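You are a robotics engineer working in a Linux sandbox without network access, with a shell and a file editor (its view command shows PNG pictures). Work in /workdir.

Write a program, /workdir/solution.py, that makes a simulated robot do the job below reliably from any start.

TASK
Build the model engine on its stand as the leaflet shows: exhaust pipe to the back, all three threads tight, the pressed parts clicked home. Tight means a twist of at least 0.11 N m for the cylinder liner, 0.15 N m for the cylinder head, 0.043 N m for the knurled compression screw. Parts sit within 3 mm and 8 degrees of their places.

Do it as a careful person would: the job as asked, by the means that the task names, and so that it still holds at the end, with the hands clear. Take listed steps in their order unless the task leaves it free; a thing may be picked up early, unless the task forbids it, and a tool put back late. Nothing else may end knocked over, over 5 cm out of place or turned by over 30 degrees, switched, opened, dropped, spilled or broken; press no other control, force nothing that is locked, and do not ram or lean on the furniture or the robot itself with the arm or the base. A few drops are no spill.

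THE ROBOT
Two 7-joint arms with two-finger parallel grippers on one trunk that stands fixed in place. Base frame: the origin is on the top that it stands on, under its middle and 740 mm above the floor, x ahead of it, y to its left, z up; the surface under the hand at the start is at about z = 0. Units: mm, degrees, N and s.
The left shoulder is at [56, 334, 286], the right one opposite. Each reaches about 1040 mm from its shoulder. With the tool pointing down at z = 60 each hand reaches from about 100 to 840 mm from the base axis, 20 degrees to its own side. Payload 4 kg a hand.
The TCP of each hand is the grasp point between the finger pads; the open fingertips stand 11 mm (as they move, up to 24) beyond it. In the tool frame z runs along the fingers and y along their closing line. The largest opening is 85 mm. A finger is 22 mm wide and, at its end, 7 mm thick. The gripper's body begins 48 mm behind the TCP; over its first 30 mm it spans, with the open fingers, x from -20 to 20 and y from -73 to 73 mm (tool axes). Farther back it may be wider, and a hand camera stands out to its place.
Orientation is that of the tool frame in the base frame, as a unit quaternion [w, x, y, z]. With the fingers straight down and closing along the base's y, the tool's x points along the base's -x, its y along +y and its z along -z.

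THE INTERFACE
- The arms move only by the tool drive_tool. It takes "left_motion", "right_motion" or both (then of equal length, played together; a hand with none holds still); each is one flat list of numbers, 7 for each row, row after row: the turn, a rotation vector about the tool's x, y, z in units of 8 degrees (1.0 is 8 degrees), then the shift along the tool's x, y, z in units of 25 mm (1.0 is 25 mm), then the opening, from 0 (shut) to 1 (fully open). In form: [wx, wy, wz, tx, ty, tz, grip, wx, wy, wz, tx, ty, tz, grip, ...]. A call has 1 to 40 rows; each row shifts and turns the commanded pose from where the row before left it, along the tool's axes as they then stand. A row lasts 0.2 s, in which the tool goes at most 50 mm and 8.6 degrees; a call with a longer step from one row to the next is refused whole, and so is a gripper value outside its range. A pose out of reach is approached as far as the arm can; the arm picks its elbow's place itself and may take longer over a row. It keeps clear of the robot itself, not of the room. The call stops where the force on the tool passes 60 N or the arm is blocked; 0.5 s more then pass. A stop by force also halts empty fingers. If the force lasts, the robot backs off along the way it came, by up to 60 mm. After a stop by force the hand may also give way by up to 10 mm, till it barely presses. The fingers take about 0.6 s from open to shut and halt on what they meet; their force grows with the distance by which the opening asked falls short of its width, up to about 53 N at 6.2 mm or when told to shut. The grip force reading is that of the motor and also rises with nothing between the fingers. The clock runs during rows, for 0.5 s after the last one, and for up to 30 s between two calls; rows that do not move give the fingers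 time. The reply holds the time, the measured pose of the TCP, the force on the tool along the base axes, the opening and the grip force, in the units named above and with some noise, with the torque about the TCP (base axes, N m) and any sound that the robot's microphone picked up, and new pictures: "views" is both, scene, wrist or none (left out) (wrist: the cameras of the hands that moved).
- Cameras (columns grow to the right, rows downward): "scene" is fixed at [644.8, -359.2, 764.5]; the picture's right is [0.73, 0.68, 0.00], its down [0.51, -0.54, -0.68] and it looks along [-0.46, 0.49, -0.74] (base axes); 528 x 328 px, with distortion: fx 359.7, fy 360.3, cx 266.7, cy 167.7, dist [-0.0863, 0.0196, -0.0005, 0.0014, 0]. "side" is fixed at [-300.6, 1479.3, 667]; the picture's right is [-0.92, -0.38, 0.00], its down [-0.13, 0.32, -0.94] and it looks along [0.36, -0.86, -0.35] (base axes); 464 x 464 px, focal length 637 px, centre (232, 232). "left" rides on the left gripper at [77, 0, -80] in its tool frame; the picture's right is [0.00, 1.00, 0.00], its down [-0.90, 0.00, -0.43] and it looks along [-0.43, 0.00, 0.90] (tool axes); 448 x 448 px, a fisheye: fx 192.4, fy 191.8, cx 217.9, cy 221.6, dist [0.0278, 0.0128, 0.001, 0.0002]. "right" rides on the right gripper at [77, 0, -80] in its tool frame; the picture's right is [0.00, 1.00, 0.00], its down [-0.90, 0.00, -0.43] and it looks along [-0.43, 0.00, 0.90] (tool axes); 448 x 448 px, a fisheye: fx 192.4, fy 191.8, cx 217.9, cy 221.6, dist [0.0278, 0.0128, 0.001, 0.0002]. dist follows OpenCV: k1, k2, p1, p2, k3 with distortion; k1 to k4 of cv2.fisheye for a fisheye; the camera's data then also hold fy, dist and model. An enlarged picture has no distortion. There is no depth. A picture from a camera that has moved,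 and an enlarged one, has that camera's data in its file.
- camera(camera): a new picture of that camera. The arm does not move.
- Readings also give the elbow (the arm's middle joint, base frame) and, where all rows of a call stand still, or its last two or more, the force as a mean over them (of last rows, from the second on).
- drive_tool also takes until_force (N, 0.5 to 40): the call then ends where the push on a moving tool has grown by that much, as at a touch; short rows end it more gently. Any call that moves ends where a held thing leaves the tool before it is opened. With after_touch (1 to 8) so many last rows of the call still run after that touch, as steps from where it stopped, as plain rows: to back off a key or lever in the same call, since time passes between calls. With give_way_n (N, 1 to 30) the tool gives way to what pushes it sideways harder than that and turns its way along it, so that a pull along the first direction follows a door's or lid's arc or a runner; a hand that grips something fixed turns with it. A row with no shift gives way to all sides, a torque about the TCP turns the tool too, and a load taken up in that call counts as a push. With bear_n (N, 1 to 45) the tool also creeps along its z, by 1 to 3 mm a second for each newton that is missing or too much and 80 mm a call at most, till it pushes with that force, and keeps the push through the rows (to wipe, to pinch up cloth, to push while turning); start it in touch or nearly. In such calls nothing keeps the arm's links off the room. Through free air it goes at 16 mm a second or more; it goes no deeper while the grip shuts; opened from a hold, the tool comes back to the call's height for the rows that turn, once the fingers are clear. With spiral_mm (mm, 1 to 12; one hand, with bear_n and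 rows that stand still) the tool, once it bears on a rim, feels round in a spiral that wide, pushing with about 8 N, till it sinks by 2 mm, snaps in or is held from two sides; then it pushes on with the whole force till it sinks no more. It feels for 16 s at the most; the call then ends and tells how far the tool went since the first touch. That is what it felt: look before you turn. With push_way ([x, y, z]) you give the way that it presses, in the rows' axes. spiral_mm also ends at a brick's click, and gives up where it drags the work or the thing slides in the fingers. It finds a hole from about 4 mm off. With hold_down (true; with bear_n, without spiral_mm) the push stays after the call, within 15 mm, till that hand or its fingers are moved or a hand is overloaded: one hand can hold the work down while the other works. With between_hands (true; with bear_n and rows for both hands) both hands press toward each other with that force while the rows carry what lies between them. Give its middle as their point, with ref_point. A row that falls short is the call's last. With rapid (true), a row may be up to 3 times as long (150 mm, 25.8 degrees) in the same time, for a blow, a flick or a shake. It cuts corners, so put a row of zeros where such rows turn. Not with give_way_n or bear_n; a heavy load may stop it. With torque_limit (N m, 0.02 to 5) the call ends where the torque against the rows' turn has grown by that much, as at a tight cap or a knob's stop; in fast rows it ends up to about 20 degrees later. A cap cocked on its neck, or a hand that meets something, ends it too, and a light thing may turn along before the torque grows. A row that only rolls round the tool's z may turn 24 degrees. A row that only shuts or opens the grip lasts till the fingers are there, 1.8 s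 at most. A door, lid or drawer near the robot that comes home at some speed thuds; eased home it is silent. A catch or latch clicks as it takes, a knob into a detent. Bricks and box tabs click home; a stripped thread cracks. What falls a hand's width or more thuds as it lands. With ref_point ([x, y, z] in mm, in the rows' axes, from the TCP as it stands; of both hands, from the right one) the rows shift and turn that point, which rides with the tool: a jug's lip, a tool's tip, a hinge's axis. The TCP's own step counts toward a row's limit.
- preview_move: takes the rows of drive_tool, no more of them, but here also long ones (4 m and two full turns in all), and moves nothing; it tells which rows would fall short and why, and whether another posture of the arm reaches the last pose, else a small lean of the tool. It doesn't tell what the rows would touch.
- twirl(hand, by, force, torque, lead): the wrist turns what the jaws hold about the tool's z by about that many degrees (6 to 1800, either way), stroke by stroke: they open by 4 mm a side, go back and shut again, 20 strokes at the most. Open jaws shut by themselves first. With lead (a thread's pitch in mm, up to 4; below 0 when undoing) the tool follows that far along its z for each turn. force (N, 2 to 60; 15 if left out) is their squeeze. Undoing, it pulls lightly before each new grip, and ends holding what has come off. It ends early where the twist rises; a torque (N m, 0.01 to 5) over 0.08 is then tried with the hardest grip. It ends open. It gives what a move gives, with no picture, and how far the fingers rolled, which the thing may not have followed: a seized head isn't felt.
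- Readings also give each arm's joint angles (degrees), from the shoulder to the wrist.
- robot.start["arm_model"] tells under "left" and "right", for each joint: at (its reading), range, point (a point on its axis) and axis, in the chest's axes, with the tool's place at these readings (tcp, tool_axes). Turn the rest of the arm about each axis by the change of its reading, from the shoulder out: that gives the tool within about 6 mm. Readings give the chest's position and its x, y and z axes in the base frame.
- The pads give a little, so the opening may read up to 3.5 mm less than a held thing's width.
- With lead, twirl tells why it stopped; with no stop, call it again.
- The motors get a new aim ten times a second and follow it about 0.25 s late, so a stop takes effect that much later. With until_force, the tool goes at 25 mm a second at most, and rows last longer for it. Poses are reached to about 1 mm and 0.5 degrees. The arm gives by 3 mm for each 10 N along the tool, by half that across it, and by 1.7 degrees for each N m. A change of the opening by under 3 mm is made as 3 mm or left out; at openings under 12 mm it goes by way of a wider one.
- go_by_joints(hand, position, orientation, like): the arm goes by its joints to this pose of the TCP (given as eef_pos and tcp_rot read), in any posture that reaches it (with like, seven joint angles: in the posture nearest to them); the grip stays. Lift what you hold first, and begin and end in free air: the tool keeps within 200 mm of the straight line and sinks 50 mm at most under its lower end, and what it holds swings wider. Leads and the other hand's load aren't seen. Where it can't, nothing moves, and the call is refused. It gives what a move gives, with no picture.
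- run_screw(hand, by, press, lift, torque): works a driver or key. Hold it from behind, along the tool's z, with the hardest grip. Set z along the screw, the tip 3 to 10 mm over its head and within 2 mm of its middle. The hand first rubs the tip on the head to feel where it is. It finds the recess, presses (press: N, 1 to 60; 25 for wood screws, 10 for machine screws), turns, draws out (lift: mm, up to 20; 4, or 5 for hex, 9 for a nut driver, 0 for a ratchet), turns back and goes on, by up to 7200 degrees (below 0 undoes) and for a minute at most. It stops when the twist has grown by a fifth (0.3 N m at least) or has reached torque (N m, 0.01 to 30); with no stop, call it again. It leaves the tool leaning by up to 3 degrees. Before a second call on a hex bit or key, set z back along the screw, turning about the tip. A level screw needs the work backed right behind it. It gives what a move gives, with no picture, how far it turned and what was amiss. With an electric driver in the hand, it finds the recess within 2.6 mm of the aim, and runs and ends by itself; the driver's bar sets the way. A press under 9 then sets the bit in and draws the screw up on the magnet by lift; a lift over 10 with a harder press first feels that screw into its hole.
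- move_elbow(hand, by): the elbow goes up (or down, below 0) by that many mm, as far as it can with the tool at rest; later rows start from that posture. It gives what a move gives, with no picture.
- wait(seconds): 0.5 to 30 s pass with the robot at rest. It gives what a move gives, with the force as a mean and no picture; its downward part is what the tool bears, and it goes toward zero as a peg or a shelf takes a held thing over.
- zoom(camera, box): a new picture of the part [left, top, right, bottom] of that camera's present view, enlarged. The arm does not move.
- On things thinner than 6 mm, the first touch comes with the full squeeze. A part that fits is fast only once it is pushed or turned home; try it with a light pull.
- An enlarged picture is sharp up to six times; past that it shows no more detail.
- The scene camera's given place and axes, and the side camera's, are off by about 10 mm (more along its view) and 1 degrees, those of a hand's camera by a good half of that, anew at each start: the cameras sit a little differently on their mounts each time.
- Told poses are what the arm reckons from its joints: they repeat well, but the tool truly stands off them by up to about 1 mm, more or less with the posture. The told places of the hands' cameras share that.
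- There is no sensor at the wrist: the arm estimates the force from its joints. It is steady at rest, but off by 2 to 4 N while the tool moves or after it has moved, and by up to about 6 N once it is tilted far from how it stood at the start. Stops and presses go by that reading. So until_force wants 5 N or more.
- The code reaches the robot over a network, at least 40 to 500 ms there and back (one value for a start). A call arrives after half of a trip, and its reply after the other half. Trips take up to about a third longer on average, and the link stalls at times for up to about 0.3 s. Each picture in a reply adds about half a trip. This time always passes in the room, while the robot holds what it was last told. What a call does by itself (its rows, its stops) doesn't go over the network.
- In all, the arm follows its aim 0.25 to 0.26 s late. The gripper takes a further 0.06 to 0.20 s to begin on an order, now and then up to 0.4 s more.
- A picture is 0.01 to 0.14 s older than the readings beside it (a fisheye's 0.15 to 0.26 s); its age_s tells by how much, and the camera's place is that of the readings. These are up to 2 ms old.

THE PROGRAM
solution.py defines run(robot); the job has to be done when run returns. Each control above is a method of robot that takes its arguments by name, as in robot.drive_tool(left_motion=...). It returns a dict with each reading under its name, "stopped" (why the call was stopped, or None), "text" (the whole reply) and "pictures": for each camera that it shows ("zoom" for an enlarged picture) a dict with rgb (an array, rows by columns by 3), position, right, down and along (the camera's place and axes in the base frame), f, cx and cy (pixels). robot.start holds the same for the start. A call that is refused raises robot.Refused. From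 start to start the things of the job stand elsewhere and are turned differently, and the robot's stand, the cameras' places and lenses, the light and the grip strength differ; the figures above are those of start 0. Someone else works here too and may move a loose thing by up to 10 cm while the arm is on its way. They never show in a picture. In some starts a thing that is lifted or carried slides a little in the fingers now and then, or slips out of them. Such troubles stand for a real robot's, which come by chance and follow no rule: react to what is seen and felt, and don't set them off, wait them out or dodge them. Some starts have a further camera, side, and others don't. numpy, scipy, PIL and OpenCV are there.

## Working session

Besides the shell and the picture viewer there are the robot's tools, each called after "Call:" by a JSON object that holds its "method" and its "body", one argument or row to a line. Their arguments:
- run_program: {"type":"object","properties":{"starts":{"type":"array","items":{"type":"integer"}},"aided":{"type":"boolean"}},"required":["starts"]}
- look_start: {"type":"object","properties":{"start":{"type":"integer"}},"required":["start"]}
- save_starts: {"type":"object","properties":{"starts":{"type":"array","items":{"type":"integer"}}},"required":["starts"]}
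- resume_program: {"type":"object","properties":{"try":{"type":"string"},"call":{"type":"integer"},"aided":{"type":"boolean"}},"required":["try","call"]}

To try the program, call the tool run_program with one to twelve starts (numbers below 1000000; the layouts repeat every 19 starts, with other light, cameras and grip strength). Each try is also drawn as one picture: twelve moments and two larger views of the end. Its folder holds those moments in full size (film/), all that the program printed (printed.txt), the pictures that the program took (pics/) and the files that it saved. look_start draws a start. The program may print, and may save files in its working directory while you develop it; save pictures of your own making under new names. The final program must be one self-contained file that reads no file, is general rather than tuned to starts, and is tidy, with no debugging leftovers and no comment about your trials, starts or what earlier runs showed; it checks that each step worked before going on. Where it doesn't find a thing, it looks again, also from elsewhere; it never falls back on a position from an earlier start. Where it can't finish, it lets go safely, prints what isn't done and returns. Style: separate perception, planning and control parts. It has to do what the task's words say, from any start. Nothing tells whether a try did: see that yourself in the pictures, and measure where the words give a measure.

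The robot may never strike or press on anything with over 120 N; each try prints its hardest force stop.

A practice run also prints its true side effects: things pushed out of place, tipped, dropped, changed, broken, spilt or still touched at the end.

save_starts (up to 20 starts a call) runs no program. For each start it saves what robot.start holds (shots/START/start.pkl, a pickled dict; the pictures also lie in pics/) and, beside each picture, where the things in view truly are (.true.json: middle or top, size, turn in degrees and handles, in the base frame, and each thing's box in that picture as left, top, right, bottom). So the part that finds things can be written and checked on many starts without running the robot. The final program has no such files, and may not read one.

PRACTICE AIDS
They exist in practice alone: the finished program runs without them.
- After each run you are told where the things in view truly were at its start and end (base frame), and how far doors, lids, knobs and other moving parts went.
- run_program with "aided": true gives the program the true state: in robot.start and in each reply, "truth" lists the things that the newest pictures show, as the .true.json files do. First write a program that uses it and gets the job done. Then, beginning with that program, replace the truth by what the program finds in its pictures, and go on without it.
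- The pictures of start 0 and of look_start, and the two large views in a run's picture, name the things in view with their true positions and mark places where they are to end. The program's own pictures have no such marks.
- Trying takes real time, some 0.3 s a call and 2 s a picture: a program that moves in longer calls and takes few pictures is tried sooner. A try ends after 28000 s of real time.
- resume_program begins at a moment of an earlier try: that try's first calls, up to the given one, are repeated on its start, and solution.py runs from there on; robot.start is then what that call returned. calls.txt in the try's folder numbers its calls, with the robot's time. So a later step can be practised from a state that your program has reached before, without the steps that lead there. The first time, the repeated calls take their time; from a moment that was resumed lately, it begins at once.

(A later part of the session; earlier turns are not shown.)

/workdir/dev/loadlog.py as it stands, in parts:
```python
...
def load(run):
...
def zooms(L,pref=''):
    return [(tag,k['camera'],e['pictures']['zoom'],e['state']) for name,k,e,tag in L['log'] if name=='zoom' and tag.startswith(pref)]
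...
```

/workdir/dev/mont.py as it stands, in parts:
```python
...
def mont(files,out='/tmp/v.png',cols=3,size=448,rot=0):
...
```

```bash
cd /workdir; cat dev/view.py dev/rec.py dev/t_collect.py dev/loadlog.py dev/devlib.py dev/mont.py
```

```text
# ----------------------------------------------------------------------------
# Perception: pictures, edges and the fitting of shapes to them
# ----------------------------------------------------------------------------

class View:
    """An enlarged picture with its camera; the hand's mount correction is applied on use."""

    BINS = 8

    def __init__(self, picture, hand):
        self.rgb, self.hand = picture["rgb"], hand
        self.told_place = np.array(picture["position"], float)
        self.told_axes = np.column_stack([picture["right"], picture["down"], picture["along"]])
        self.f, self.centre = float(picture["f"]), np.array([picture["cx"], picture["cy"]], float) - 0.5
        self.size = np.array(self.rgb.shape[1::-1])
        self.p, self.R, self.width = hand.p.copy(), hand.R.copy(), hand.width
        self.blockers = []
        self._gradient = self._edge_distance = None

    def camera(self, mount=None):
        mount = self.hand.mount if mount is None else mount
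        return self.told_place + self.told_axes @ mount[:3], self.told_axes @ from_rotvec(mount[3:])

    @property
    def place(self):
        return self.camera()[0]

    def project(self, points, mount=None):
        place, axes = self.camera(mount)
        v = (points - place) @ axes
        return v[..., :2] / np.maximum(v[..., 2:], 1.0) * self.f + self.centre

    def rays(self, pixels):
        flat = (np.asarray(pixels, float) - self.centre) / self.f
        return np.concatenate([flat, np.ones(flat.shape[:-1] + (1,))], axis=-1) @ self.camera()[1].T

    def on_plane(self, pixels, height):
        rays, place = self.rays(pixels), self.place
        return place + rays * ((height - place[2]) / np.minimum(rays[..., 2:], -1e-3))

    def scale(self, point):
        """Pixels for each millimetre at this point."""
        place, axes = self.camera()
        return self.f / max((point - place) @ axes[:, 2], 1.0)

    def inside(self, pixels, border=3):
        return ((pixels > border) & (pixels < self.size - 1 - border)).all(axis=-1)

    def gradient(self):
        """The colour gradient's structure tensor, as three planes."""
        if self._gradient is None:
            image = cv2.GaussianBlur(np.log(self.rgb.astype(np.float32) + 22), (0, 0), 1.1)
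            gx, gy = (cv2.Sobel(image, cv2.CV_32F, *order, scale=1 / 8) for order in ((1, 0), (0, 1)))
            self._gradient = np.dstack([(gx * gx).sum(2), (gx * gy).sum(2), (gy * gy).sum(2)])
        return self._gradient

    def edge_distance(self):
        """For faint and for clear edges of each direction, the distance to the nearest one."""
        if self._edge_distance is None:
            xx, xy, yy = self.gradient().transpose(2, 0, 1)
            strength = np.sqrt((xx + yy + np.hypot(xx - yy, 2 * xy)) / 2)
            angle = 0.5 * np.arctan2(2 * xy, xx - yy)
            v, u = np.indices(strength.shape, dtype=np.float32)
            du, dv = np.cos(angle), np.sin(angle)
            ridge = np.ones(strength.shape, bool)
            for side in (-1, 1):
                ridge &= strength >= cv2.remap(strength, u + side * du, v + side * dv, cv2.INTER_LINEAR)
            floor = max(0.014, 3.2 * float(np.median(strength)))
            maps = np.empty((2, self.BINS) + strength.shape, np.float32)
            for level, least in enumerate((floor, max(0.06, 2 * floor))):
                edges = ridge & (strength > least)
                count, labels, stats, _ = cv2.connectedComponentsWithStats(edges.astype(np.uint8))
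                edges &= stats[labels, cv2.CC_STAT_AREA] >= 8
                for b in range(self.BINS):
                    near = np.abs(wrap(np.degrees(angle) - b * 180 / self.BINS, 180)) < 21
                    maps[level, b] = cv2.distanceTransform((~(edges & near)).astype(np.uint8), cv2.DIST_L2, 3)
            self._edge_distance = maps
        return self._edge_distance

    def trace(self, points, tangents):
        """Where edge points show: their pixels, their normals and which are in sight."""
        pixels = self.project(points)
        along = self.project(points + 0.1 * tangents) - pixels
        normals = unit(along[:, ::-1] * [1, -1])
        seen = self.inside(pixels)
        if self.blockers and seen.any():
            rays = self.place - points
            steps = points[:, None] + unit(rays)[:, None] * np.arange(2.0, 110, 2.5)[:, None]
            seen &= distance_to(self.blockers, steps).min(axis=1) > 0
        length = np.linalg.norm(along, axis=1) * 10 / self.scale(points.mean(axis=0))
        return pixels, normals, seen * length

    def support(self, pixels, normals, blur):
        """From 0 to 1, how well the picture bears out edges at these pixels (..., n, 2)."""
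        bins = np.round(np.arctan2(normals[:, 1], normals[:, 0]) / np.pi * self.BINS).astype(int) % self.BINS
        u, v = np.moveaxis(np.clip(np.round(pixels).astype(int), 0, self.size - 1), -1, 0)
        faint, clear = self.edge_distance()[:, bins, v, u]
        return 0.6 * np.exp(-0.5 * (faint / blur) ** 2) + 0.4 * np.exp(-0.5 * (clear / blur) ** 2)

    def snap(self, pixels, normals, reach):
        """The likeliest edge along each normal: its pixel and a weight."""
        offsets = np.arange(-np.ceil(2.5 * reach) - 1, np.ceil(2.5 * reach) + 1.1, 1.0)
        samples = (pixels[:, None] + normals[:, None] * offsets[:, None]).astype(np.float32)
        xx, xy, yy = cv2.remap(self.gradient(), samples, None, cv2.INTER_LINEAR).transpose(2, 0, 1)
        nx, ny = normals[:, :1], normals[:, 1:]
        across = np.maximum(xx * nx * nx + 2 * xy * nx * ny + yy * ny * ny, 0)
        g = np.sqrt(across)
        before, here, after = g[:, :-2], g[:, 1:-1], g[:, 2:]
        peak = (here >= before) & (here > after) & (across > 0.75 * (xx + yy))[:, 1:-1] & (here > 0.012)
        weight = here / (here + 0.06)
        best = np.argmax(peak * weight * np.exp(-0.5 * (offsets[1:-1] / reach) ** 2), axis=1)
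        pick = np.arange(len(pixels)), best
        fine = 0.5 * (before[pick] - after[pick]) / np.minimum(before[pick] - 2 * here[pick] + after[pick], -1e-9)
        return pixels + normals * (offsets[1:-1][best] + np.clip(fine, -1, 1))[:, None], (peak * weight)[pick]


def circle(radius, height, centre=(0.0, 0.0), spacing=1.2):
    angle = np.linspace(0, 2 * np.pi, max(12, int(2 * np.pi * radius / spacing)), endpoint=False)
    cos, sin, zero = np.cos(angle), np.sin(angle), np.zeros(len(angle))
    return np.column_stack([centre[0] + radius * cos, centre[1] + radius * sin, zero + height]), \
        np.column_stack([-sin, cos, zero])


def segment(a, b, spacing=1.2):
    a, b = np.array(a, float), np.array(b, float)
    count = max(1, int(round(np.linalg.norm(b - a) / spacing)))
    return a + (np.arange(count)[:, None] + 0.5) / count * (b - a), np.tile(unit(b - a), (count, 1))


def joined(pieces):
    return np.vstack([piece[0] for piece in pieces]), np.vstack([piece[1] for piece in pieces])


# ---- development only ----
import pickle, time
np.set_printoptions(precision=2, suppress=True, linewidth=170)
class Recorder:
    def __init__(s, robot, verbose=False):
        s.robot=robot; s.start=robot.start; s.Refused=robot.Refused; s.log=[]; s.verbose=verbose; s.tag=''
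    def __getattr__(s, name):
        f=getattr(s.robot,name)
        def g(**k):
            r=f(**k)
            e={a:b for a,b in r.items() if a!='pictures'}
            e['pictures']={c:{a:(b if a!='rgb' else cv2.imencode('.png',b)[1]) for a,b in p.items()} for c,p in (r.get('pictures') or {}).items()}
            s.log.append((name,k,e,s.tag))
            return r
        return g
    def save(s):
        pickle.dump({'start':s.start,'log':s.log},open('log.pkl','wb'))
def truth(r):
    return {t['name']:t for t in r['truth']}
def extra(r):
    keys=('clock','left_','right_','chest ')
    return ' | '.join(l for l in r['text'].split('\n') if not l.startswith(keys) and 'joints allow' not in l)
class View:
    def __init__(s,p,h): s.p=p
class TScene:
    def __init__(s,T):
        b=np.array(T['engine board']['centre']); c=np.array(T['engine crankcase']['centre']); l=T['model engine leaflet']
        Rl=turn(Z,l['yaw']+90); foot=np.array(l['centre'])*[1,1,0]-Rl@[97,0,0]; Rt=Rl@turn(Y,26)
        s.d={'table':Box([300,0,-50],[2000,2000,100]),'board':Box([b[0],b[1],7.5],[240,660,15]),'stand':Box(c,[100,210,88]),
          'leaflet':Box(foot+Rt@[60,0,150],[120,430,310],Rt),'mast':Cylinder([0,0,0],[0,0,65],55),'br':Box([-15,0,62],[180,60,125]),'pole':Cylinder([0,0,100],[-200,0,1000],22),
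          'L':Cylinder([60,330,0],[60,330,330],55),'R':Cylinder([60,-330,0],[60,-330,330],55),'shirt':Box([b[0]+129,b[1]-480,65],[230,220,130]),
          'tank':Box(T['fuel tank']['centre'],[44,44,60]),
          'wallR':Box([300,b[1]-750,500],[2000,200,1000]),'wallL':Box([300,b[1]+720,500],[2000,200,1000])}
    def solids(s,without=()): return [v for k,v in s.d.items() if k not in without]
    def columns_near(s,base): return ('L' if base[1]>0 else 'R',)
def run(robot):
    robot=Recorder(robot)
    try: main(robot)
    finally: robot.save()
def main(robot):
    T=truth(robot.start); sc=TScene(T)
    L=Hand(robot,'left',sc);Rr=Hand(robot,'right',sc); L.planner.other=Rr; Rr.planner.other=L
    L.park(); Rr.park()
    c=np.array(T['engine crankcase']['centre'])+[0,5,10]
    def look(H,tag,target,dist,toward,rads):
        q=choose_view(H,np.array(target,float),dist,toward)
        if q is None: print('no view',tag); return
        try: H.travel(q)
        except NoWay as e: print(tag,e); return
        if np.abs(H.q-q).max()>12: print(tag,'dq',H.q-q)
        robot.tag=tag
        for r in rads: H.zoom(np.array(target,float),r)
    def dirn(az,tilt): return turn(Z,az)@turn(Y,tilt)@Z
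    for H,sg in ((L,1),(Rr,-1)):
        for y in (-sg*30,sg*200):
            q,cost=H.planner.postures(np.array([[400,y,380.]]),tool_frame(sg*40,10)[None]); H.travel(q[0]); robot.tag='over'
            robot.camera(camera=H.name)
            for x in (170,390):
                H.zoom(np.array([x,y*1.3,10.]),150)
        for yaw,pitch in ((sg*20,25),(sg*90,10),(180,10),(-sg*70,5),(sg*30,-20)):
            R=tool_frame(yaw,pitch); p=c-R@(CAMERA_AT+CAMERA_AXES[:,2]*230)
            q,cost=H.planner.postures(p[None],R[None])
            if np.isfinite(cost[0]) and H.planner.room(q,H.spheres())[0]>15:
                H.travel(q[0]); robot.tag='stand'; H.zoom(c,115)
            else: print('skip',H.name,yaw,pitch)
        for n,t in T.items():
            if n.startswith(('engine','model','club','carbon')): continue
            p=np.array(t['centre']); d=[np.linalg.norm(p[:2]-[60,330]),np.linalg.norm(p[:2]-[60,-330])]
            use=0 if (d[0]<d[1] and d[0]>300) or d[1]<300 else 1
            if (L,Rr)[use] is not H: continue
            for az in (90,210,330):
                look(H,n,p,200,dirn(az,27),[max(t['size'][:3])*0.5+18])
        H.park()
import pickle, cv2, numpy as np, glob
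def load(run):
    d=sorted(glob.glob(f'/workdir/runs/{run}' if run.endswith('/') else f'/workdir/runs/{run}*'))[0] if not run.startswith('/') else run
    L=pickle.load(open(d+'/log.pkl','rb'))
    last=L['start']
    for name,k,e,tag in L['log']:
        if 'left_eef_pos' in e: last=e
        else: e['state']=last
        for c,p in e['pictures'].items():
            p['rgb']=cv2.imdecode(p['rgb'],cv2.IMREAD_COLOR)
    return L
def zooms(L,pref=''):
    return [(tag,k['camera'],e['pictures']['zoom'],e['state']) for name,k,e,tag in L['log'] if name=='zoom' and tag.startswith(pref)]
def proj(p,P):
    d=np.asarray(P,float)-p['position']; z=d@p['along']
    return np.stack([p['cx']+p['f']*(d@p['right'])/z,p['cy']+p['f']*(d@p['down'])/z],-1),z
import sys,time; sys.path.insert(0,'/workdir/dev')
from loadlog import *; from mont import mont
def lib(*names):
    g=sys._getframe(1).f_globals
    exec(compile(''.join(open('/workdir/dev/'+n+'.py').read() for n in names),'lib','exec'),g)
    open('/tmp/lib.py','w').write(''.join(open('/workdir/dev/'+n+'.py').read() for n in names))
np.set_printoptions(precision=2,suppress=True,linewidth=170)
class FH:
    def __init__(s,name): s.name=name; s.mount=np.zeros(6)
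def views_of(L,pref,hands,View,from_quat):
    out=[]
    for tag,h,p,e in zooms(L,pref):
        H=hands[h]; H.p=np.array(e[h+'_eef_pos']); H.R=from_quat(e[h+'_tcp_rot']); H.width=e[h+'_width']
        out.append(View(p,H))
    return out
def draw(v,P,k=2,col=(255,255,0),im=None):
    if im is None: im=cv2.resize(v.rgb,None,fx=k,fy=k,interpolation=cv2.INTER_CUBIC)
    for u,w in v.project(P): cv2.circle(im,(int(round((u+.5)*k-.5)),int(round((w+.5)*k-.5))),0 if k<3 else 1,col,-1)
    return im
RUNS=['008_start0','009_start1/','009_start2','009_start5','009_start7','009_start8','009_start9','009_start12','009_start14','009_start15','008_start16','009_start18']
import sys
from PIL import Image, ImageDraw
def mont(files,out='/tmp/v.png',cols=3,size=448,rot=0):
    n=len(files);rows=(n+cols-1)//cols
    im=Image.new('RGB',(cols*size,rows*size))
    for i,f in enumerate(files):
        a=Image.open(f).convert('RGB') if isinstance(f,str) else Image.fromarray(f)
        if rot: a=a.rotate(rot)
        k=size/max(a.size); a=a.resize((int(a.size[0]*k),int(a.size[1]*k)),Image.LANCZOS)
        if isinstance(f,str): ImageDraw.Draw(a).text((3,3),f.split('/')[-1],fill=(255,255,0))
        im.paste(a,((i%cols)*size,(i//cols)*size))
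    im.save(out)
if __name__=='__main__':
    mont(sys.argv[3:],cols=int(sys.argv[1]),size=int(sys.argv[2]))
```

```bash
cd /workdir; cat dev/m_stand.py dev/m_stand2.py; ls shots/0 shots/0/pics; cat shots/0/pics/000_scene.true.json | head -c 3500
```

```text
from devlib import *
lib('a_geom','kin','space','view')
G=dict(px=49.2,py=99.2,pz=10,cy=10,pr=9.3,ph=88,br=17.5,bri=14,bh=62,iy=60,ir=9,iri=6.3,ih=56,ty=-65,tr=25,tri=22,th=24,
  wx=32,wy=25,wz=32,wcy=10,lx=30,ly=17,lz=36)
def model(g):
    P=[]
    cs=[(-g['px'],-g['py']),(g['px'],-g['py']),(g['px'],g['py']),(-g['px'],g['py'])]
    def seg(a,b,n): 
        a,b=np.array(a,float),np.array(b,float); return a+(np.arange(n)[:,None]+.5)/n*(b-a),np.tile(unit(b-a),(n,1))
    def cir(r,h,y,n):
        a=np.linspace(0,2*np.pi,n,endpoint=False); return np.c_[r*np.cos(a),y+r*np.sin(a),h+0*a],np.c_[-np.sin(a),np.cos(a),0*a]
    for i in range(4): P.append(seg((*cs[i],g['pz']),(*cs[(i+1)%4],g['pz']),40))
    P+= [cir(g['pr'],g['ph'],g['cy'],50),cir(g['br'],g['bh'],g['cy'],60),cir(g['bri'],g['bh'],g['cy'],50),cir(g['ir'],g['ih'],g['iy'],40),cir(g['iri'],g['ih'],g['iy'],40),cir(g['tr'],g['th'],g['ty'],60),cir(g['tri'],g['th'],g['ty'],60)]
    for s in (-1,1):
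        P.append(seg((s*g['wx'],g['wcy']-g['wy'],g['wz']),(s*g['wx'],g['wcy']+g['wy'],g['wz']),25))
        P.append(seg((s*g['lx'],g['wcy']-g['ly'],g['lz']),(s*g['lx'],g['wcy']+g['ly'],g['lz']),20))
        for t in (-1,1):
            P.append(seg((s*g['wx'],g['wcy']+t*g['wy'],g['wz']),(s*(g['wx']-11),g['wcy']+t*g['wy'],g['wz']),8))
            P.append(seg((s*g['lx'],g['wcy']+t*g['ly'],g['lz']),(s*(g['lx']-10),g['wcy']+t*g['ly'],g['lz']),8))
    return joined(P)
if __name__=='__main__':
    L=load('009_start5'); hands={h:FH(h) for h in('left','right')}
    V=views_of(L,'stand',hands,View,from_quat); T={t['name']:t for t in L['start']['truth']}
    o=np.array(T['engine crankcase']['centre'])*[1,1,0]+[0,-5,15]
    P,Tn=model(G); ims=[]
    for v in V[:4]:
        px,nr,w=v.trace(P+o,Tn); sh=np.stack(np.meshgrid(np.arange(-24,25,2),np.arange(-24,25,2)),-1).reshape(-1,2)
        s=(v.support(px+sh[:,None],nr,2.0)*w).sum(1)/w.sum(); b=sh[s.argmax()]; print(b,s.max()); v.centre=v.centre+b
        ims.append(draw(v,P+o))
    mont(ims,cols=2,size=800)
from m_stand import *
keys=list(G); g=np.array([G[k] for k in keys],float)
mode=sys.argv[1]
groups=[]
for r in RUNS:
    L=load(r); hands={h:FH(h) for h in('left','right')}
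    V=views_of(L,'stand',hands,View,from_quat); T={t['name']:t for t in L['start']['truth']}
    o=np.array(T['engine crankcase']['centre'])*[1,1,0]+[0,-5,15]
    for v in V:
        if mode=='tool': v.told_place=v.p+v.R@CAMERA_AT; v.told_axes=v.R@CAMERA_AXES
    for h in hands: groups.append(dict(r=r,h=h,V=[v for v in V if v.hand.name==h],o=o,x=np.zeros(10)))
def world(g,G_,x,m=None):
    P,Tn=m or model(dict(zip(keys,g))); R=turn(Z,x[9]); return P@R.T+G_['o']+x[6:9],Tn@R.T
mt=lambda x: np.r_[x[:3],np.radians(x[3:6])]
def corr(gr,reach,shift):
    gr['V'][0].hand.mount=mt(gr['x']); P,Tn=world(g,gr,gr['x']); gr['c']=[]
    for v in gr['V']:
        px,nr,w=v.trace(P,Tn)
        if shift:
            sh=np.stack(np.meshgrid(np.arange(-30,31,2),np.arange(-30,31,2)),-1).reshape(-1,2)
            s=(v.support(px+sh[:,None],nr,2.0)*w).sum(1); px=px+sh[s.argmax()]
        e,ww=v.snap(px,nr,reach); gr['c'].append((e,nr,ww*(w>0)))
def res(gr,x,m):
    P,_=world(g,gr,x,m)
    return np.concatenate([((v.project(P,mt(x))-e)*nr).sum(1) for v,(e,nr,w) in zip(gr['V'],gr['c'])])
for it,(reach,shift,free) in enumerate([(2.5,1,0),(2.5,0,0),(2.5,0,1),(2,0,1),(2,0,1),(1.5,0,1),(1.5,0,1),(1.5,0,1),(1.2,0,1),(1.2,0,1),(1.2,0,1)]):
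  for gr in groups: corr(gr,reach,shift)
  for sub in range(2):
    n=len(g); N=n+10*len(groups); H=np.zeros((N,N)); b=np.zeros(N); m0=model(dict(zip(keys,g))); ms=[model(dict(zip(keys,g+1e-3*e))) for e in np.eye(n)]; rr=[]
    for i,gr in enumerate(groups):
        x=gr['x']; r0=res(gr,x,m0); w=np.concatenate([c[2] for c in gr['c']])/(1+(r0/(30 if shift and sub==0 else reach*0.7))**2)
        J=np.array([(res(gr,x,m)-r0)/1e-3*free for m in ms]+[(res(gr,x+1e-3*e,m0)-r0)/1e-3 for e in np.eye(10)]).T
        idx=np.r_[0:n,n+10*i:n+10*i+10]; H[np.ix_(idx,idx)]+=J.T@(J*w[:,None]); b[idx]+=J.T@(w*r0); rr.append(np.sqrt((w*r0**2).sum()/w.sum()))
    H+=np.eye(N)*0.05; H[keys.index('ph'),keys.index('ph')]+=1e9
    d=-np.linalg.solve(H,b); g+=d[:n]
    for i,gr in enumerate(groups): gr['x']=gr['x']+d[n+10*i:n+10*i+10]
  print(it,np.mean(rr).round(3),end='; ')
print({k:round(float(v),2) for k,v in zip(keys,g)})
for gr in groups[:12]: print(gr['r'],gr['h'],len(gr['V']),gr['x'])
X_=np.array([gr['x'] for gr in groups]); print(X_.mean(0),X_.std(0))
pickle.dump({(gr['r'],gr['h']):mt(gr['x']) for gr in groups},open('mounts_%s.pkl'%mode,'wb'))
shots/0:
pics
start.pkl

shots/0/pics:
000_left.json
000_left.png
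000_left.true.json
000_right.json
000_right.png
000_right.true.json
000_scene.json
000_scene.png
000_scene.true.json
000_side.json
000_side.png
000_side.true.json
{"time_s": 0.0, "things": [{"name": "exhaust ring", "centre": [215.0, 337.0, 21.0], "size": [42.0, 67.0, 12.0], "yaw": -55.0, "tilt": 0, "foot_top_z": [15.0, 27.0], "box": [320, 130, 342, 142]}, {"name": "finned jacket", "centre": [341.0, 118.0, 26.0], "size": [44.0, 44.0, 22.0], "yaw": 62.0, "tilt": 0, "foot_top_z": [15.0, 37.0], "box": [309, 191, 326, 210]}, {"name": "fuel tank", "centre": [335.0, -57.0, 45.0], "size": [40.0, 40.0, 59.0], "yaw": 92.0, "tilt": 0, "foot_top_z": [15.0, 74.0], "box": [259, 227, 276, 251]}, {"name": "cylinder liner", "centre": [125.0, 27.0, 23.0], "size": [37.0, 37.0, 52.0], "yaw": 166.0, "tilt": 119, "foot_top_z": [-9.0, 56.0], "box": [224, 169, 244, 183]}, {"name": "contra piston", "centre": [320.0, 330.0, 23.0], "size": [21.0, 21.0, 15.0], "yaw": -90.0, "tilt": 0, "foot_top_z": [15.0, 30.0], "box": [354, 151, 362, 160]}, {"name": "cylinder head", "centre": [123.0, -198.0, 12.0], "size": [42.0, 42.0, 23.0], "yaw": -132.0, "tilt": 0, "foot_top_z": [0.0, 23.0], "box": [157, 217, 176, 237]}, {"name": "knurled compression screw", "centre": [325.0, -220.0, 29.0], "size": [30.0, 16.0, 28.0], "yaw": -90.0, "tilt": 0, "foot_top_z": [15.0, 43.0], "box": [205, 278, 216, 289]}, {"name": "intake venturi", "centre": [362.0, 48.0, 23.0], "size": [16.0, 16.0, 26.0], "yaw": -70.0, "tilt": 90, "foot_top_z": [12.0, 34.0], "box": [300, 217, 311, 226]}, {"name": "air filter", "centre": [416.0, -82.0, 14.0], "size": [24.0, 24.0, 24.0], "yaw": -53.0, "tilt": 141, "foot_top_z": [-6.0, 34.0], "box": [279, 266, 292, 280]}, {"name": "tank cap", "centre": [271.0, -238.0, 22.0], "size": [23.0, 23.0, 14.0],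 "yaw": 167.0, "tilt": 0, "foot_top_z": [15.0, 29.0], "box": [183, 270, 195, 282]}, {"name": "model engine leaflet", "centre": [540.0, 59.0, 133.0], "size": [420.0, 193.0, 265.0], "yaw": -97.0, "tilt": 0, "foot_top_z": [0.0, 265.0], "box": [269, 163, 486, 342]}, {"name": "engine crankcase", "centre": [225.0, 60.0, 59.0], "size": [210.0, 100.0, 88.0], "yaw": -90.0, "tilt": 0, "foot_top_z": [15.0, 103.0], "box": [227, 159, 306, 225]}, {"name": "engine board", "centre": [265.0, 60.0, 15.0], "size": [660.0, 240.0, 29.0], "yaw": -90.0, "tilt": 0, "foot_top_z": [0.0, 29.0], "box": [147, 121, 387, 325]}]}
```

```bash
cd /workdir; ls runs/003_start0/pics | head -80; python3 - <<'E'
import sys; sys.path.insert(0,'dev')
from devlib import *
L=load('009_start2')
z=zooms(L,'stand')
mont([p['rgb'] for t,h,p,e in z][:6],cols=3,size=448)
E
```

```text
000_left.json
000_left.png
000_right.json
000_right.png
000_scene.json
000_scene.png
000_side.json
000_side.png
007_zoom.json
007_zoom.png
013_zoom.json
013_zoom.png
019_zoom.json
019_zoom.png
025_zoom.json
025_zoom.png
031_zoom.json
031_zoom.png
037_zoom.json
037_zoom.png
043_zoom.json
043_zoom.png
050_zoom.json
050_zoom.png
056_zoom.json
056_zoom.png
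062_zoom.json
062_zoom.png
068_zoom.json
068_zoom.png
074_zoom.json
074_zoom.png
080_zoom.json
080_zoom.png
086_zoom.json
086_zoom.png
094_zoom.json
094_zoom.png
100_zoom.json
100_zoom.png
106_zoom.json
106_zoom.png
112_zoom.json
112_zoom.png
```

View /workdir/start0/pics/000_scene.png

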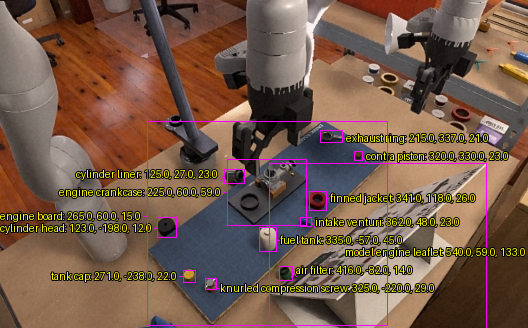

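View /tmp/v.png

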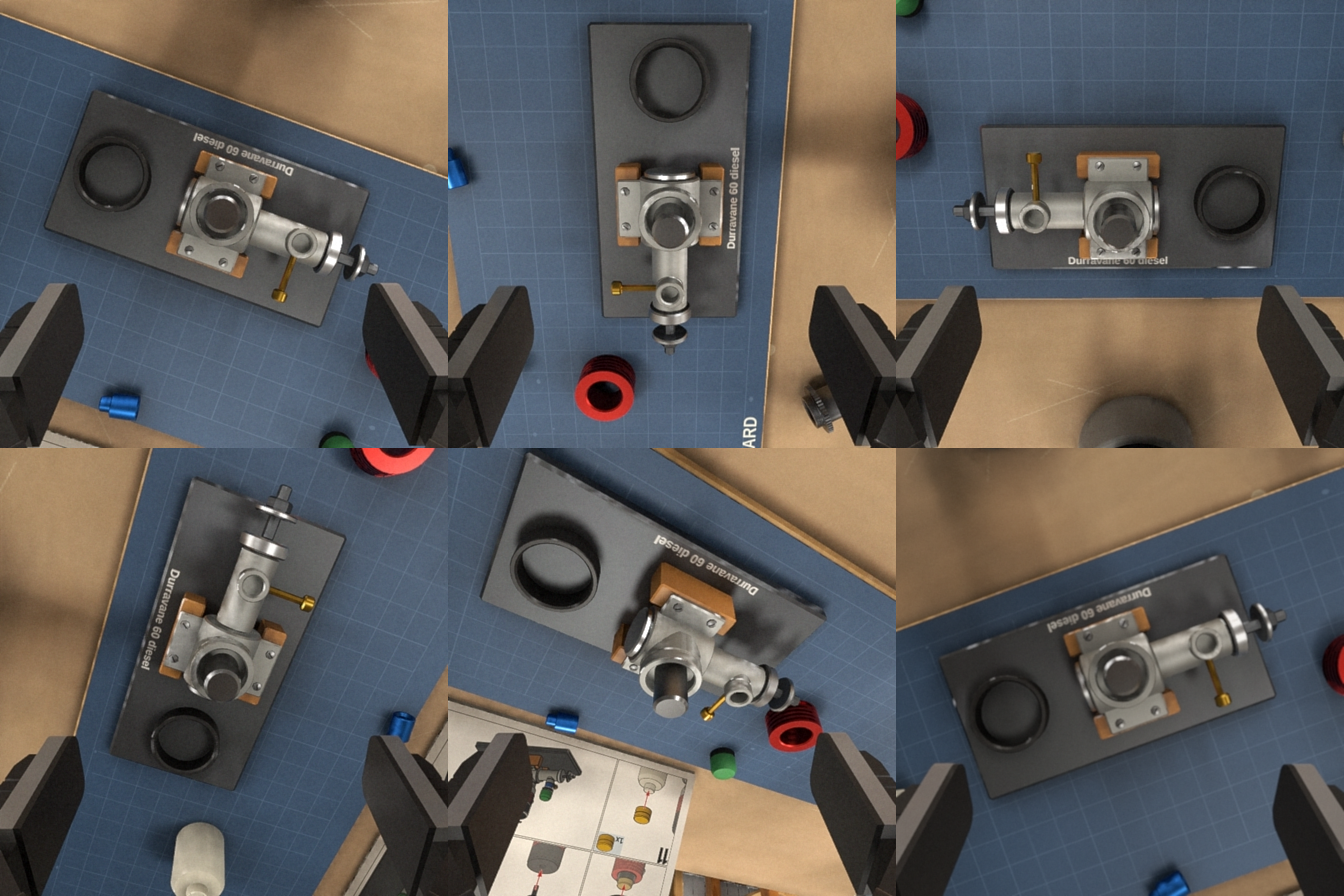

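```bash
cd /workdir/dev; sed -i 's/H+=np.eye(N)\*0.05; H\[keys.index(.ph.),keys.index(.ph.)\]+=1e9/H+=np.eye(N)*0.001; H[keys.index("ph"),keys.index("ph")]+=1e9\n    for i,gr in enumerate(groups):\n        for j,wj in enumerate([.1,.1,.1,5,5,5,.3,.3,.3,50]):\n            k=n+10*i+j; H[k,k]+=wj; b[k]+=wj*gr["x"][j]\n    idx=np.array([n+10*i+2 for i in range(len(groups))]); H[np.ix_(idx,idx)]+=10; b[idx]+=10*sum(gr["x"][2] for gr in groups)/' m_stand2.py; time python3 m_stand2.py cam
```

```text
0 1.459; 1 1.379; 2 1.231; 3 0.975; 4 0.882; 5 0.741; 6 0.727; 7 0.722; 8 0.648; 9 0.642; 10 0.635; {'px': 48.66, 'py': 98.38, 'pz': 13.77, 'cy': 10.31, 'pr': 9.19, 'ph': 88.0, 'br': 17.26, 'bri': 13.89, 'bh': 69.58, 'iy': 58.31, 'ir': 8.39, 'iri': 5.64, 'ih': 61.27, 'ty': -64.19, 'tr': 23.98, 'tri': 20.51, 'th': 27.34, 'wx': 32.91, 'wy': 25.09, 'wz': 36.95, 'wcy': 10.42, 'lx': 32.22, 'ly': 17.6, 'lz': 40.73}
008_start0 left 4 [-1.9   1.62  0.45 -0.06  0.05 -0.13  0.13 -0.1  -1.86 -0.12]
008_start0 right 4 [-1.98  1.42  3.55  0.25  0.88  0.51  0.17  0.5  -0.99  0.04]
009_start1/ left 5 [ 0.46  8.48  1.3   0.21 -0.39 -0.41 -0.85 -0.12 -0.82 -0.1 ]
009_start1/ right 5 [-1.63  0.7  -5.99 -0.22  0.08 -0.    0.23 -1.02 -1.67  0.23]
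009_start2 left 5 [-1.68  2.5  -9.48 -0.52  0.62  0.01 -0.71 -1.15 -2.11 -0.04]
009_start2 right 5 [-1.98 -2.92 -2.51 -0.2   0.1  -0.28  0.01 -0.59 -0.41  0.19]
009_start5 left 5 [-5.34 -0.23 -3.31 -0.34 -0.1  -0.19 -0.7   0.14 -0.62  0.16]
009_start5 right 5 [-2.28 -0.71 -2.41 -0.98  0.01 -0.22 -0.96 -0.16 -1.27  0.38]
009_start7 left 5 [-1.62 -2.1  -6.61  0.3  -0.44 -0.   -0.12 -0.79 -1.77  0.18]
009_start7 right 5 [ 3.13  3.28  2.51 -0.11  0.03 -0.06  0.17 -0.56 -0.69  0.1 ]
009_start8 left 5 [-0.62 -7.8  11.99  0.27  0.1   0.18  0.25 -0.72 -2.33 -0.03]
009_start8 right 5 [ 1.75  4.01  5.83 -1.21  0.12  0.19 -1.53 -0.38 -1.57 -0.17]
[-0.75  0.07 -0.   -0.21  0.16 -0.13 -0.3  -0.42 -1.15  0.1 ] [2.85 3.38 5.59 0.43 0.32 0.36 0.55 0.5  0.59 0.14]
real	0m26.151s
user	0m28.645s
sys	0m1.958s
```

```bash
cd /workdir; python3 dev/mont.py 4 400 $(ls runs/003_start0/pics/*_zoom.png | head -12); ls runs/002_start0/pics
```

```text
000_left.json
000_left.png
000_right.json
000_right.png
000_scene.json
000_scene.png
000_side.json
000_side.png
002_right.json
002_right.png
003_zoom.json
003_zoom.png
004_zoom.json
004_zoom.png
005_zoom.json
005_zoom.png
007_zoom.json
007_zoom.png
008_zoom.json
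008_zoom.png
```

View /tmp/v.png

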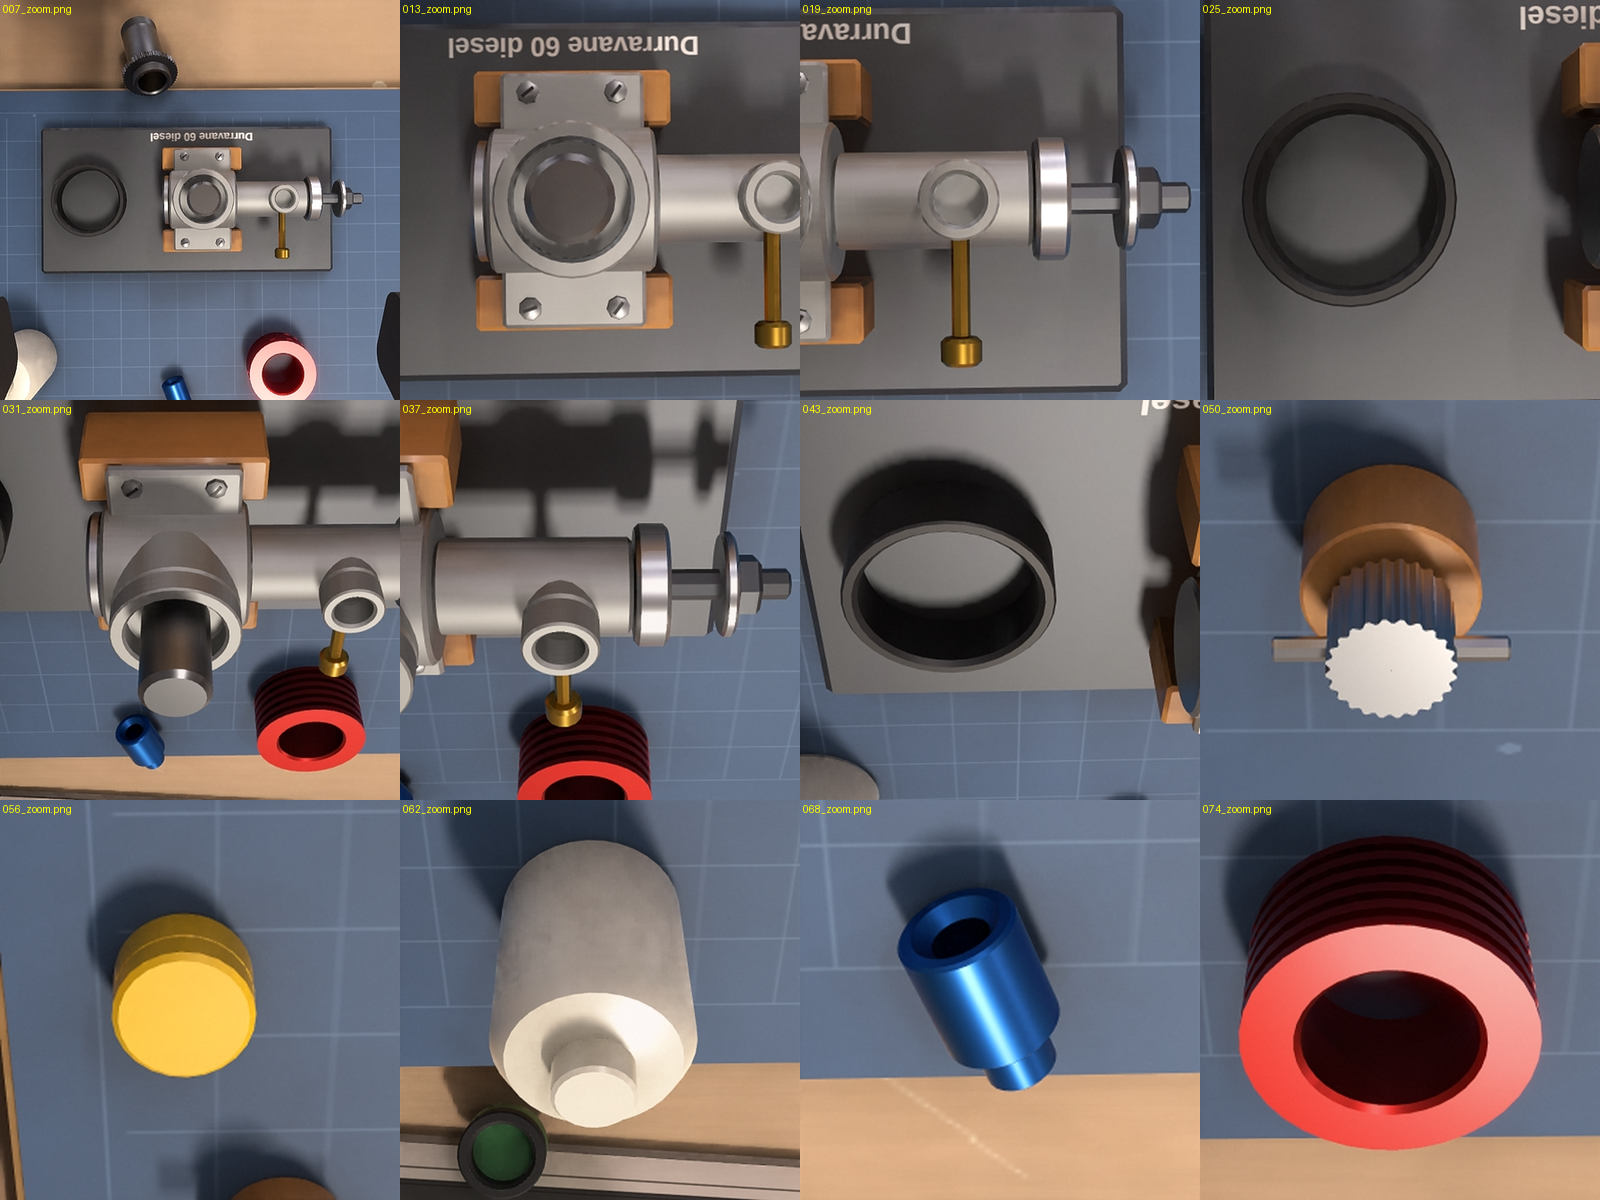

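```bash
cd /workdir; python3 dev/mont.py 4 400 $(ls runs/003_start0/pics/*_zoom.png | tail -6) runs/002_start0/pics/00{4,5}_zoom.png
```

```text
(no output)
```

View /tmp/v.png

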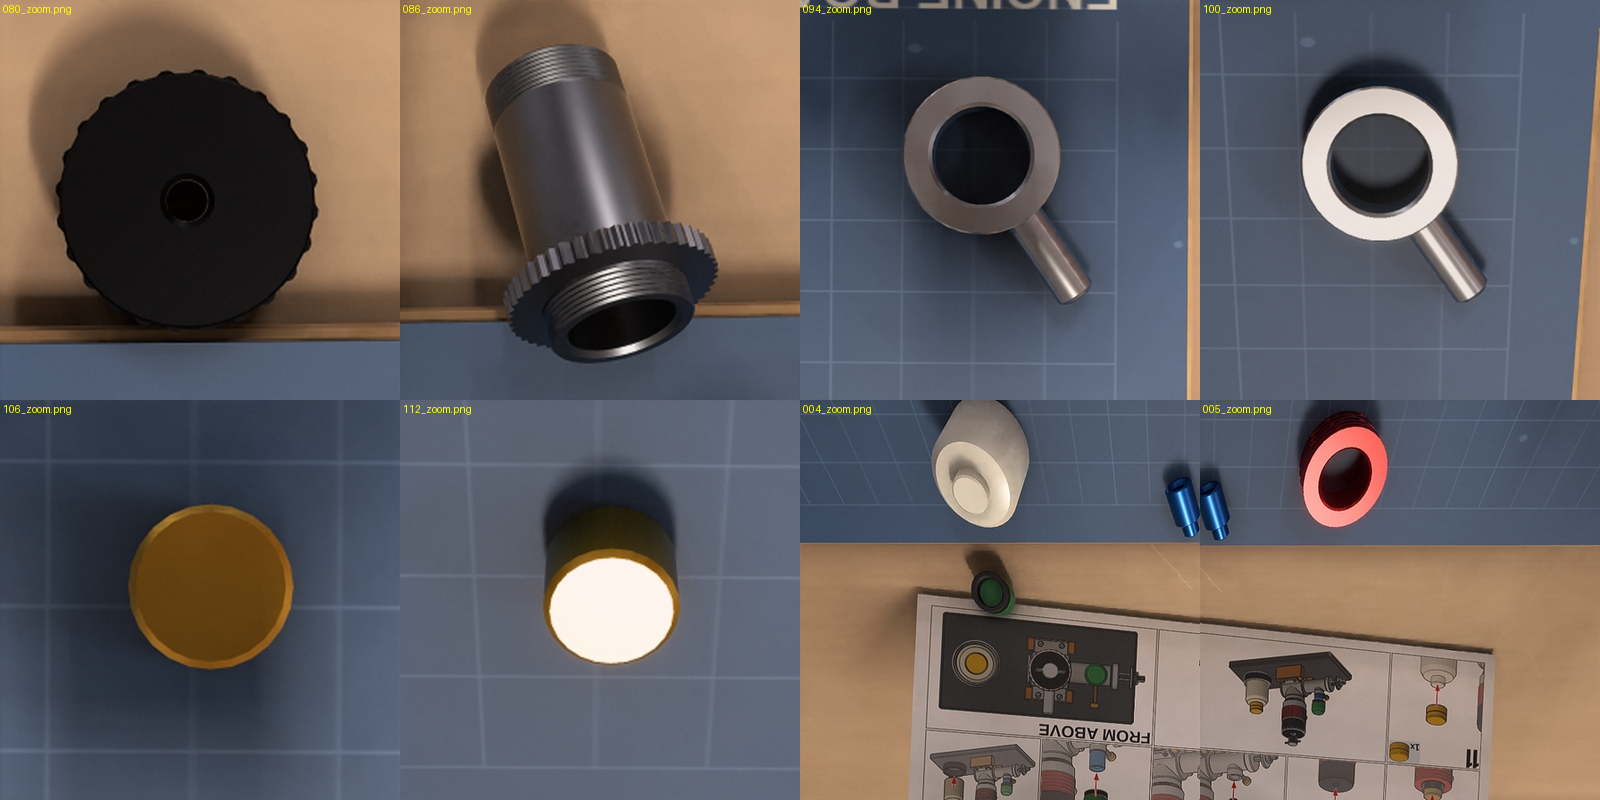

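```bash
cd /workdir; python3 - <<'E'
import sys; sys.path.insert(0,'dev')
from devlib import *
L=load('009_start15')
print(L['start']['arm_model']['left']['range'])
ims=[]
for r,n in (('009_start15','tank cap'),('009_start7','tank cap'),('009_start18','air filter'),('009_start12','air filter'),('008_start16','cylinder head'),('009_start5','air filter'),('009_start5','knurled'),('009_start5','cylinder liner')):
    z=zooms(load(r),n); ims+=[p['rgb'] for t,h,p,e in z][:3]
mont(ims,cols=6,size=270)
E
```

```text
[[-175.0, 175.0], [-126.0, 126.0], [-175.0, 175.0], [2.0, 145.0], [-175.0, 175.0], [-117.0, 117.0], [-175.0, 175.0]]
```

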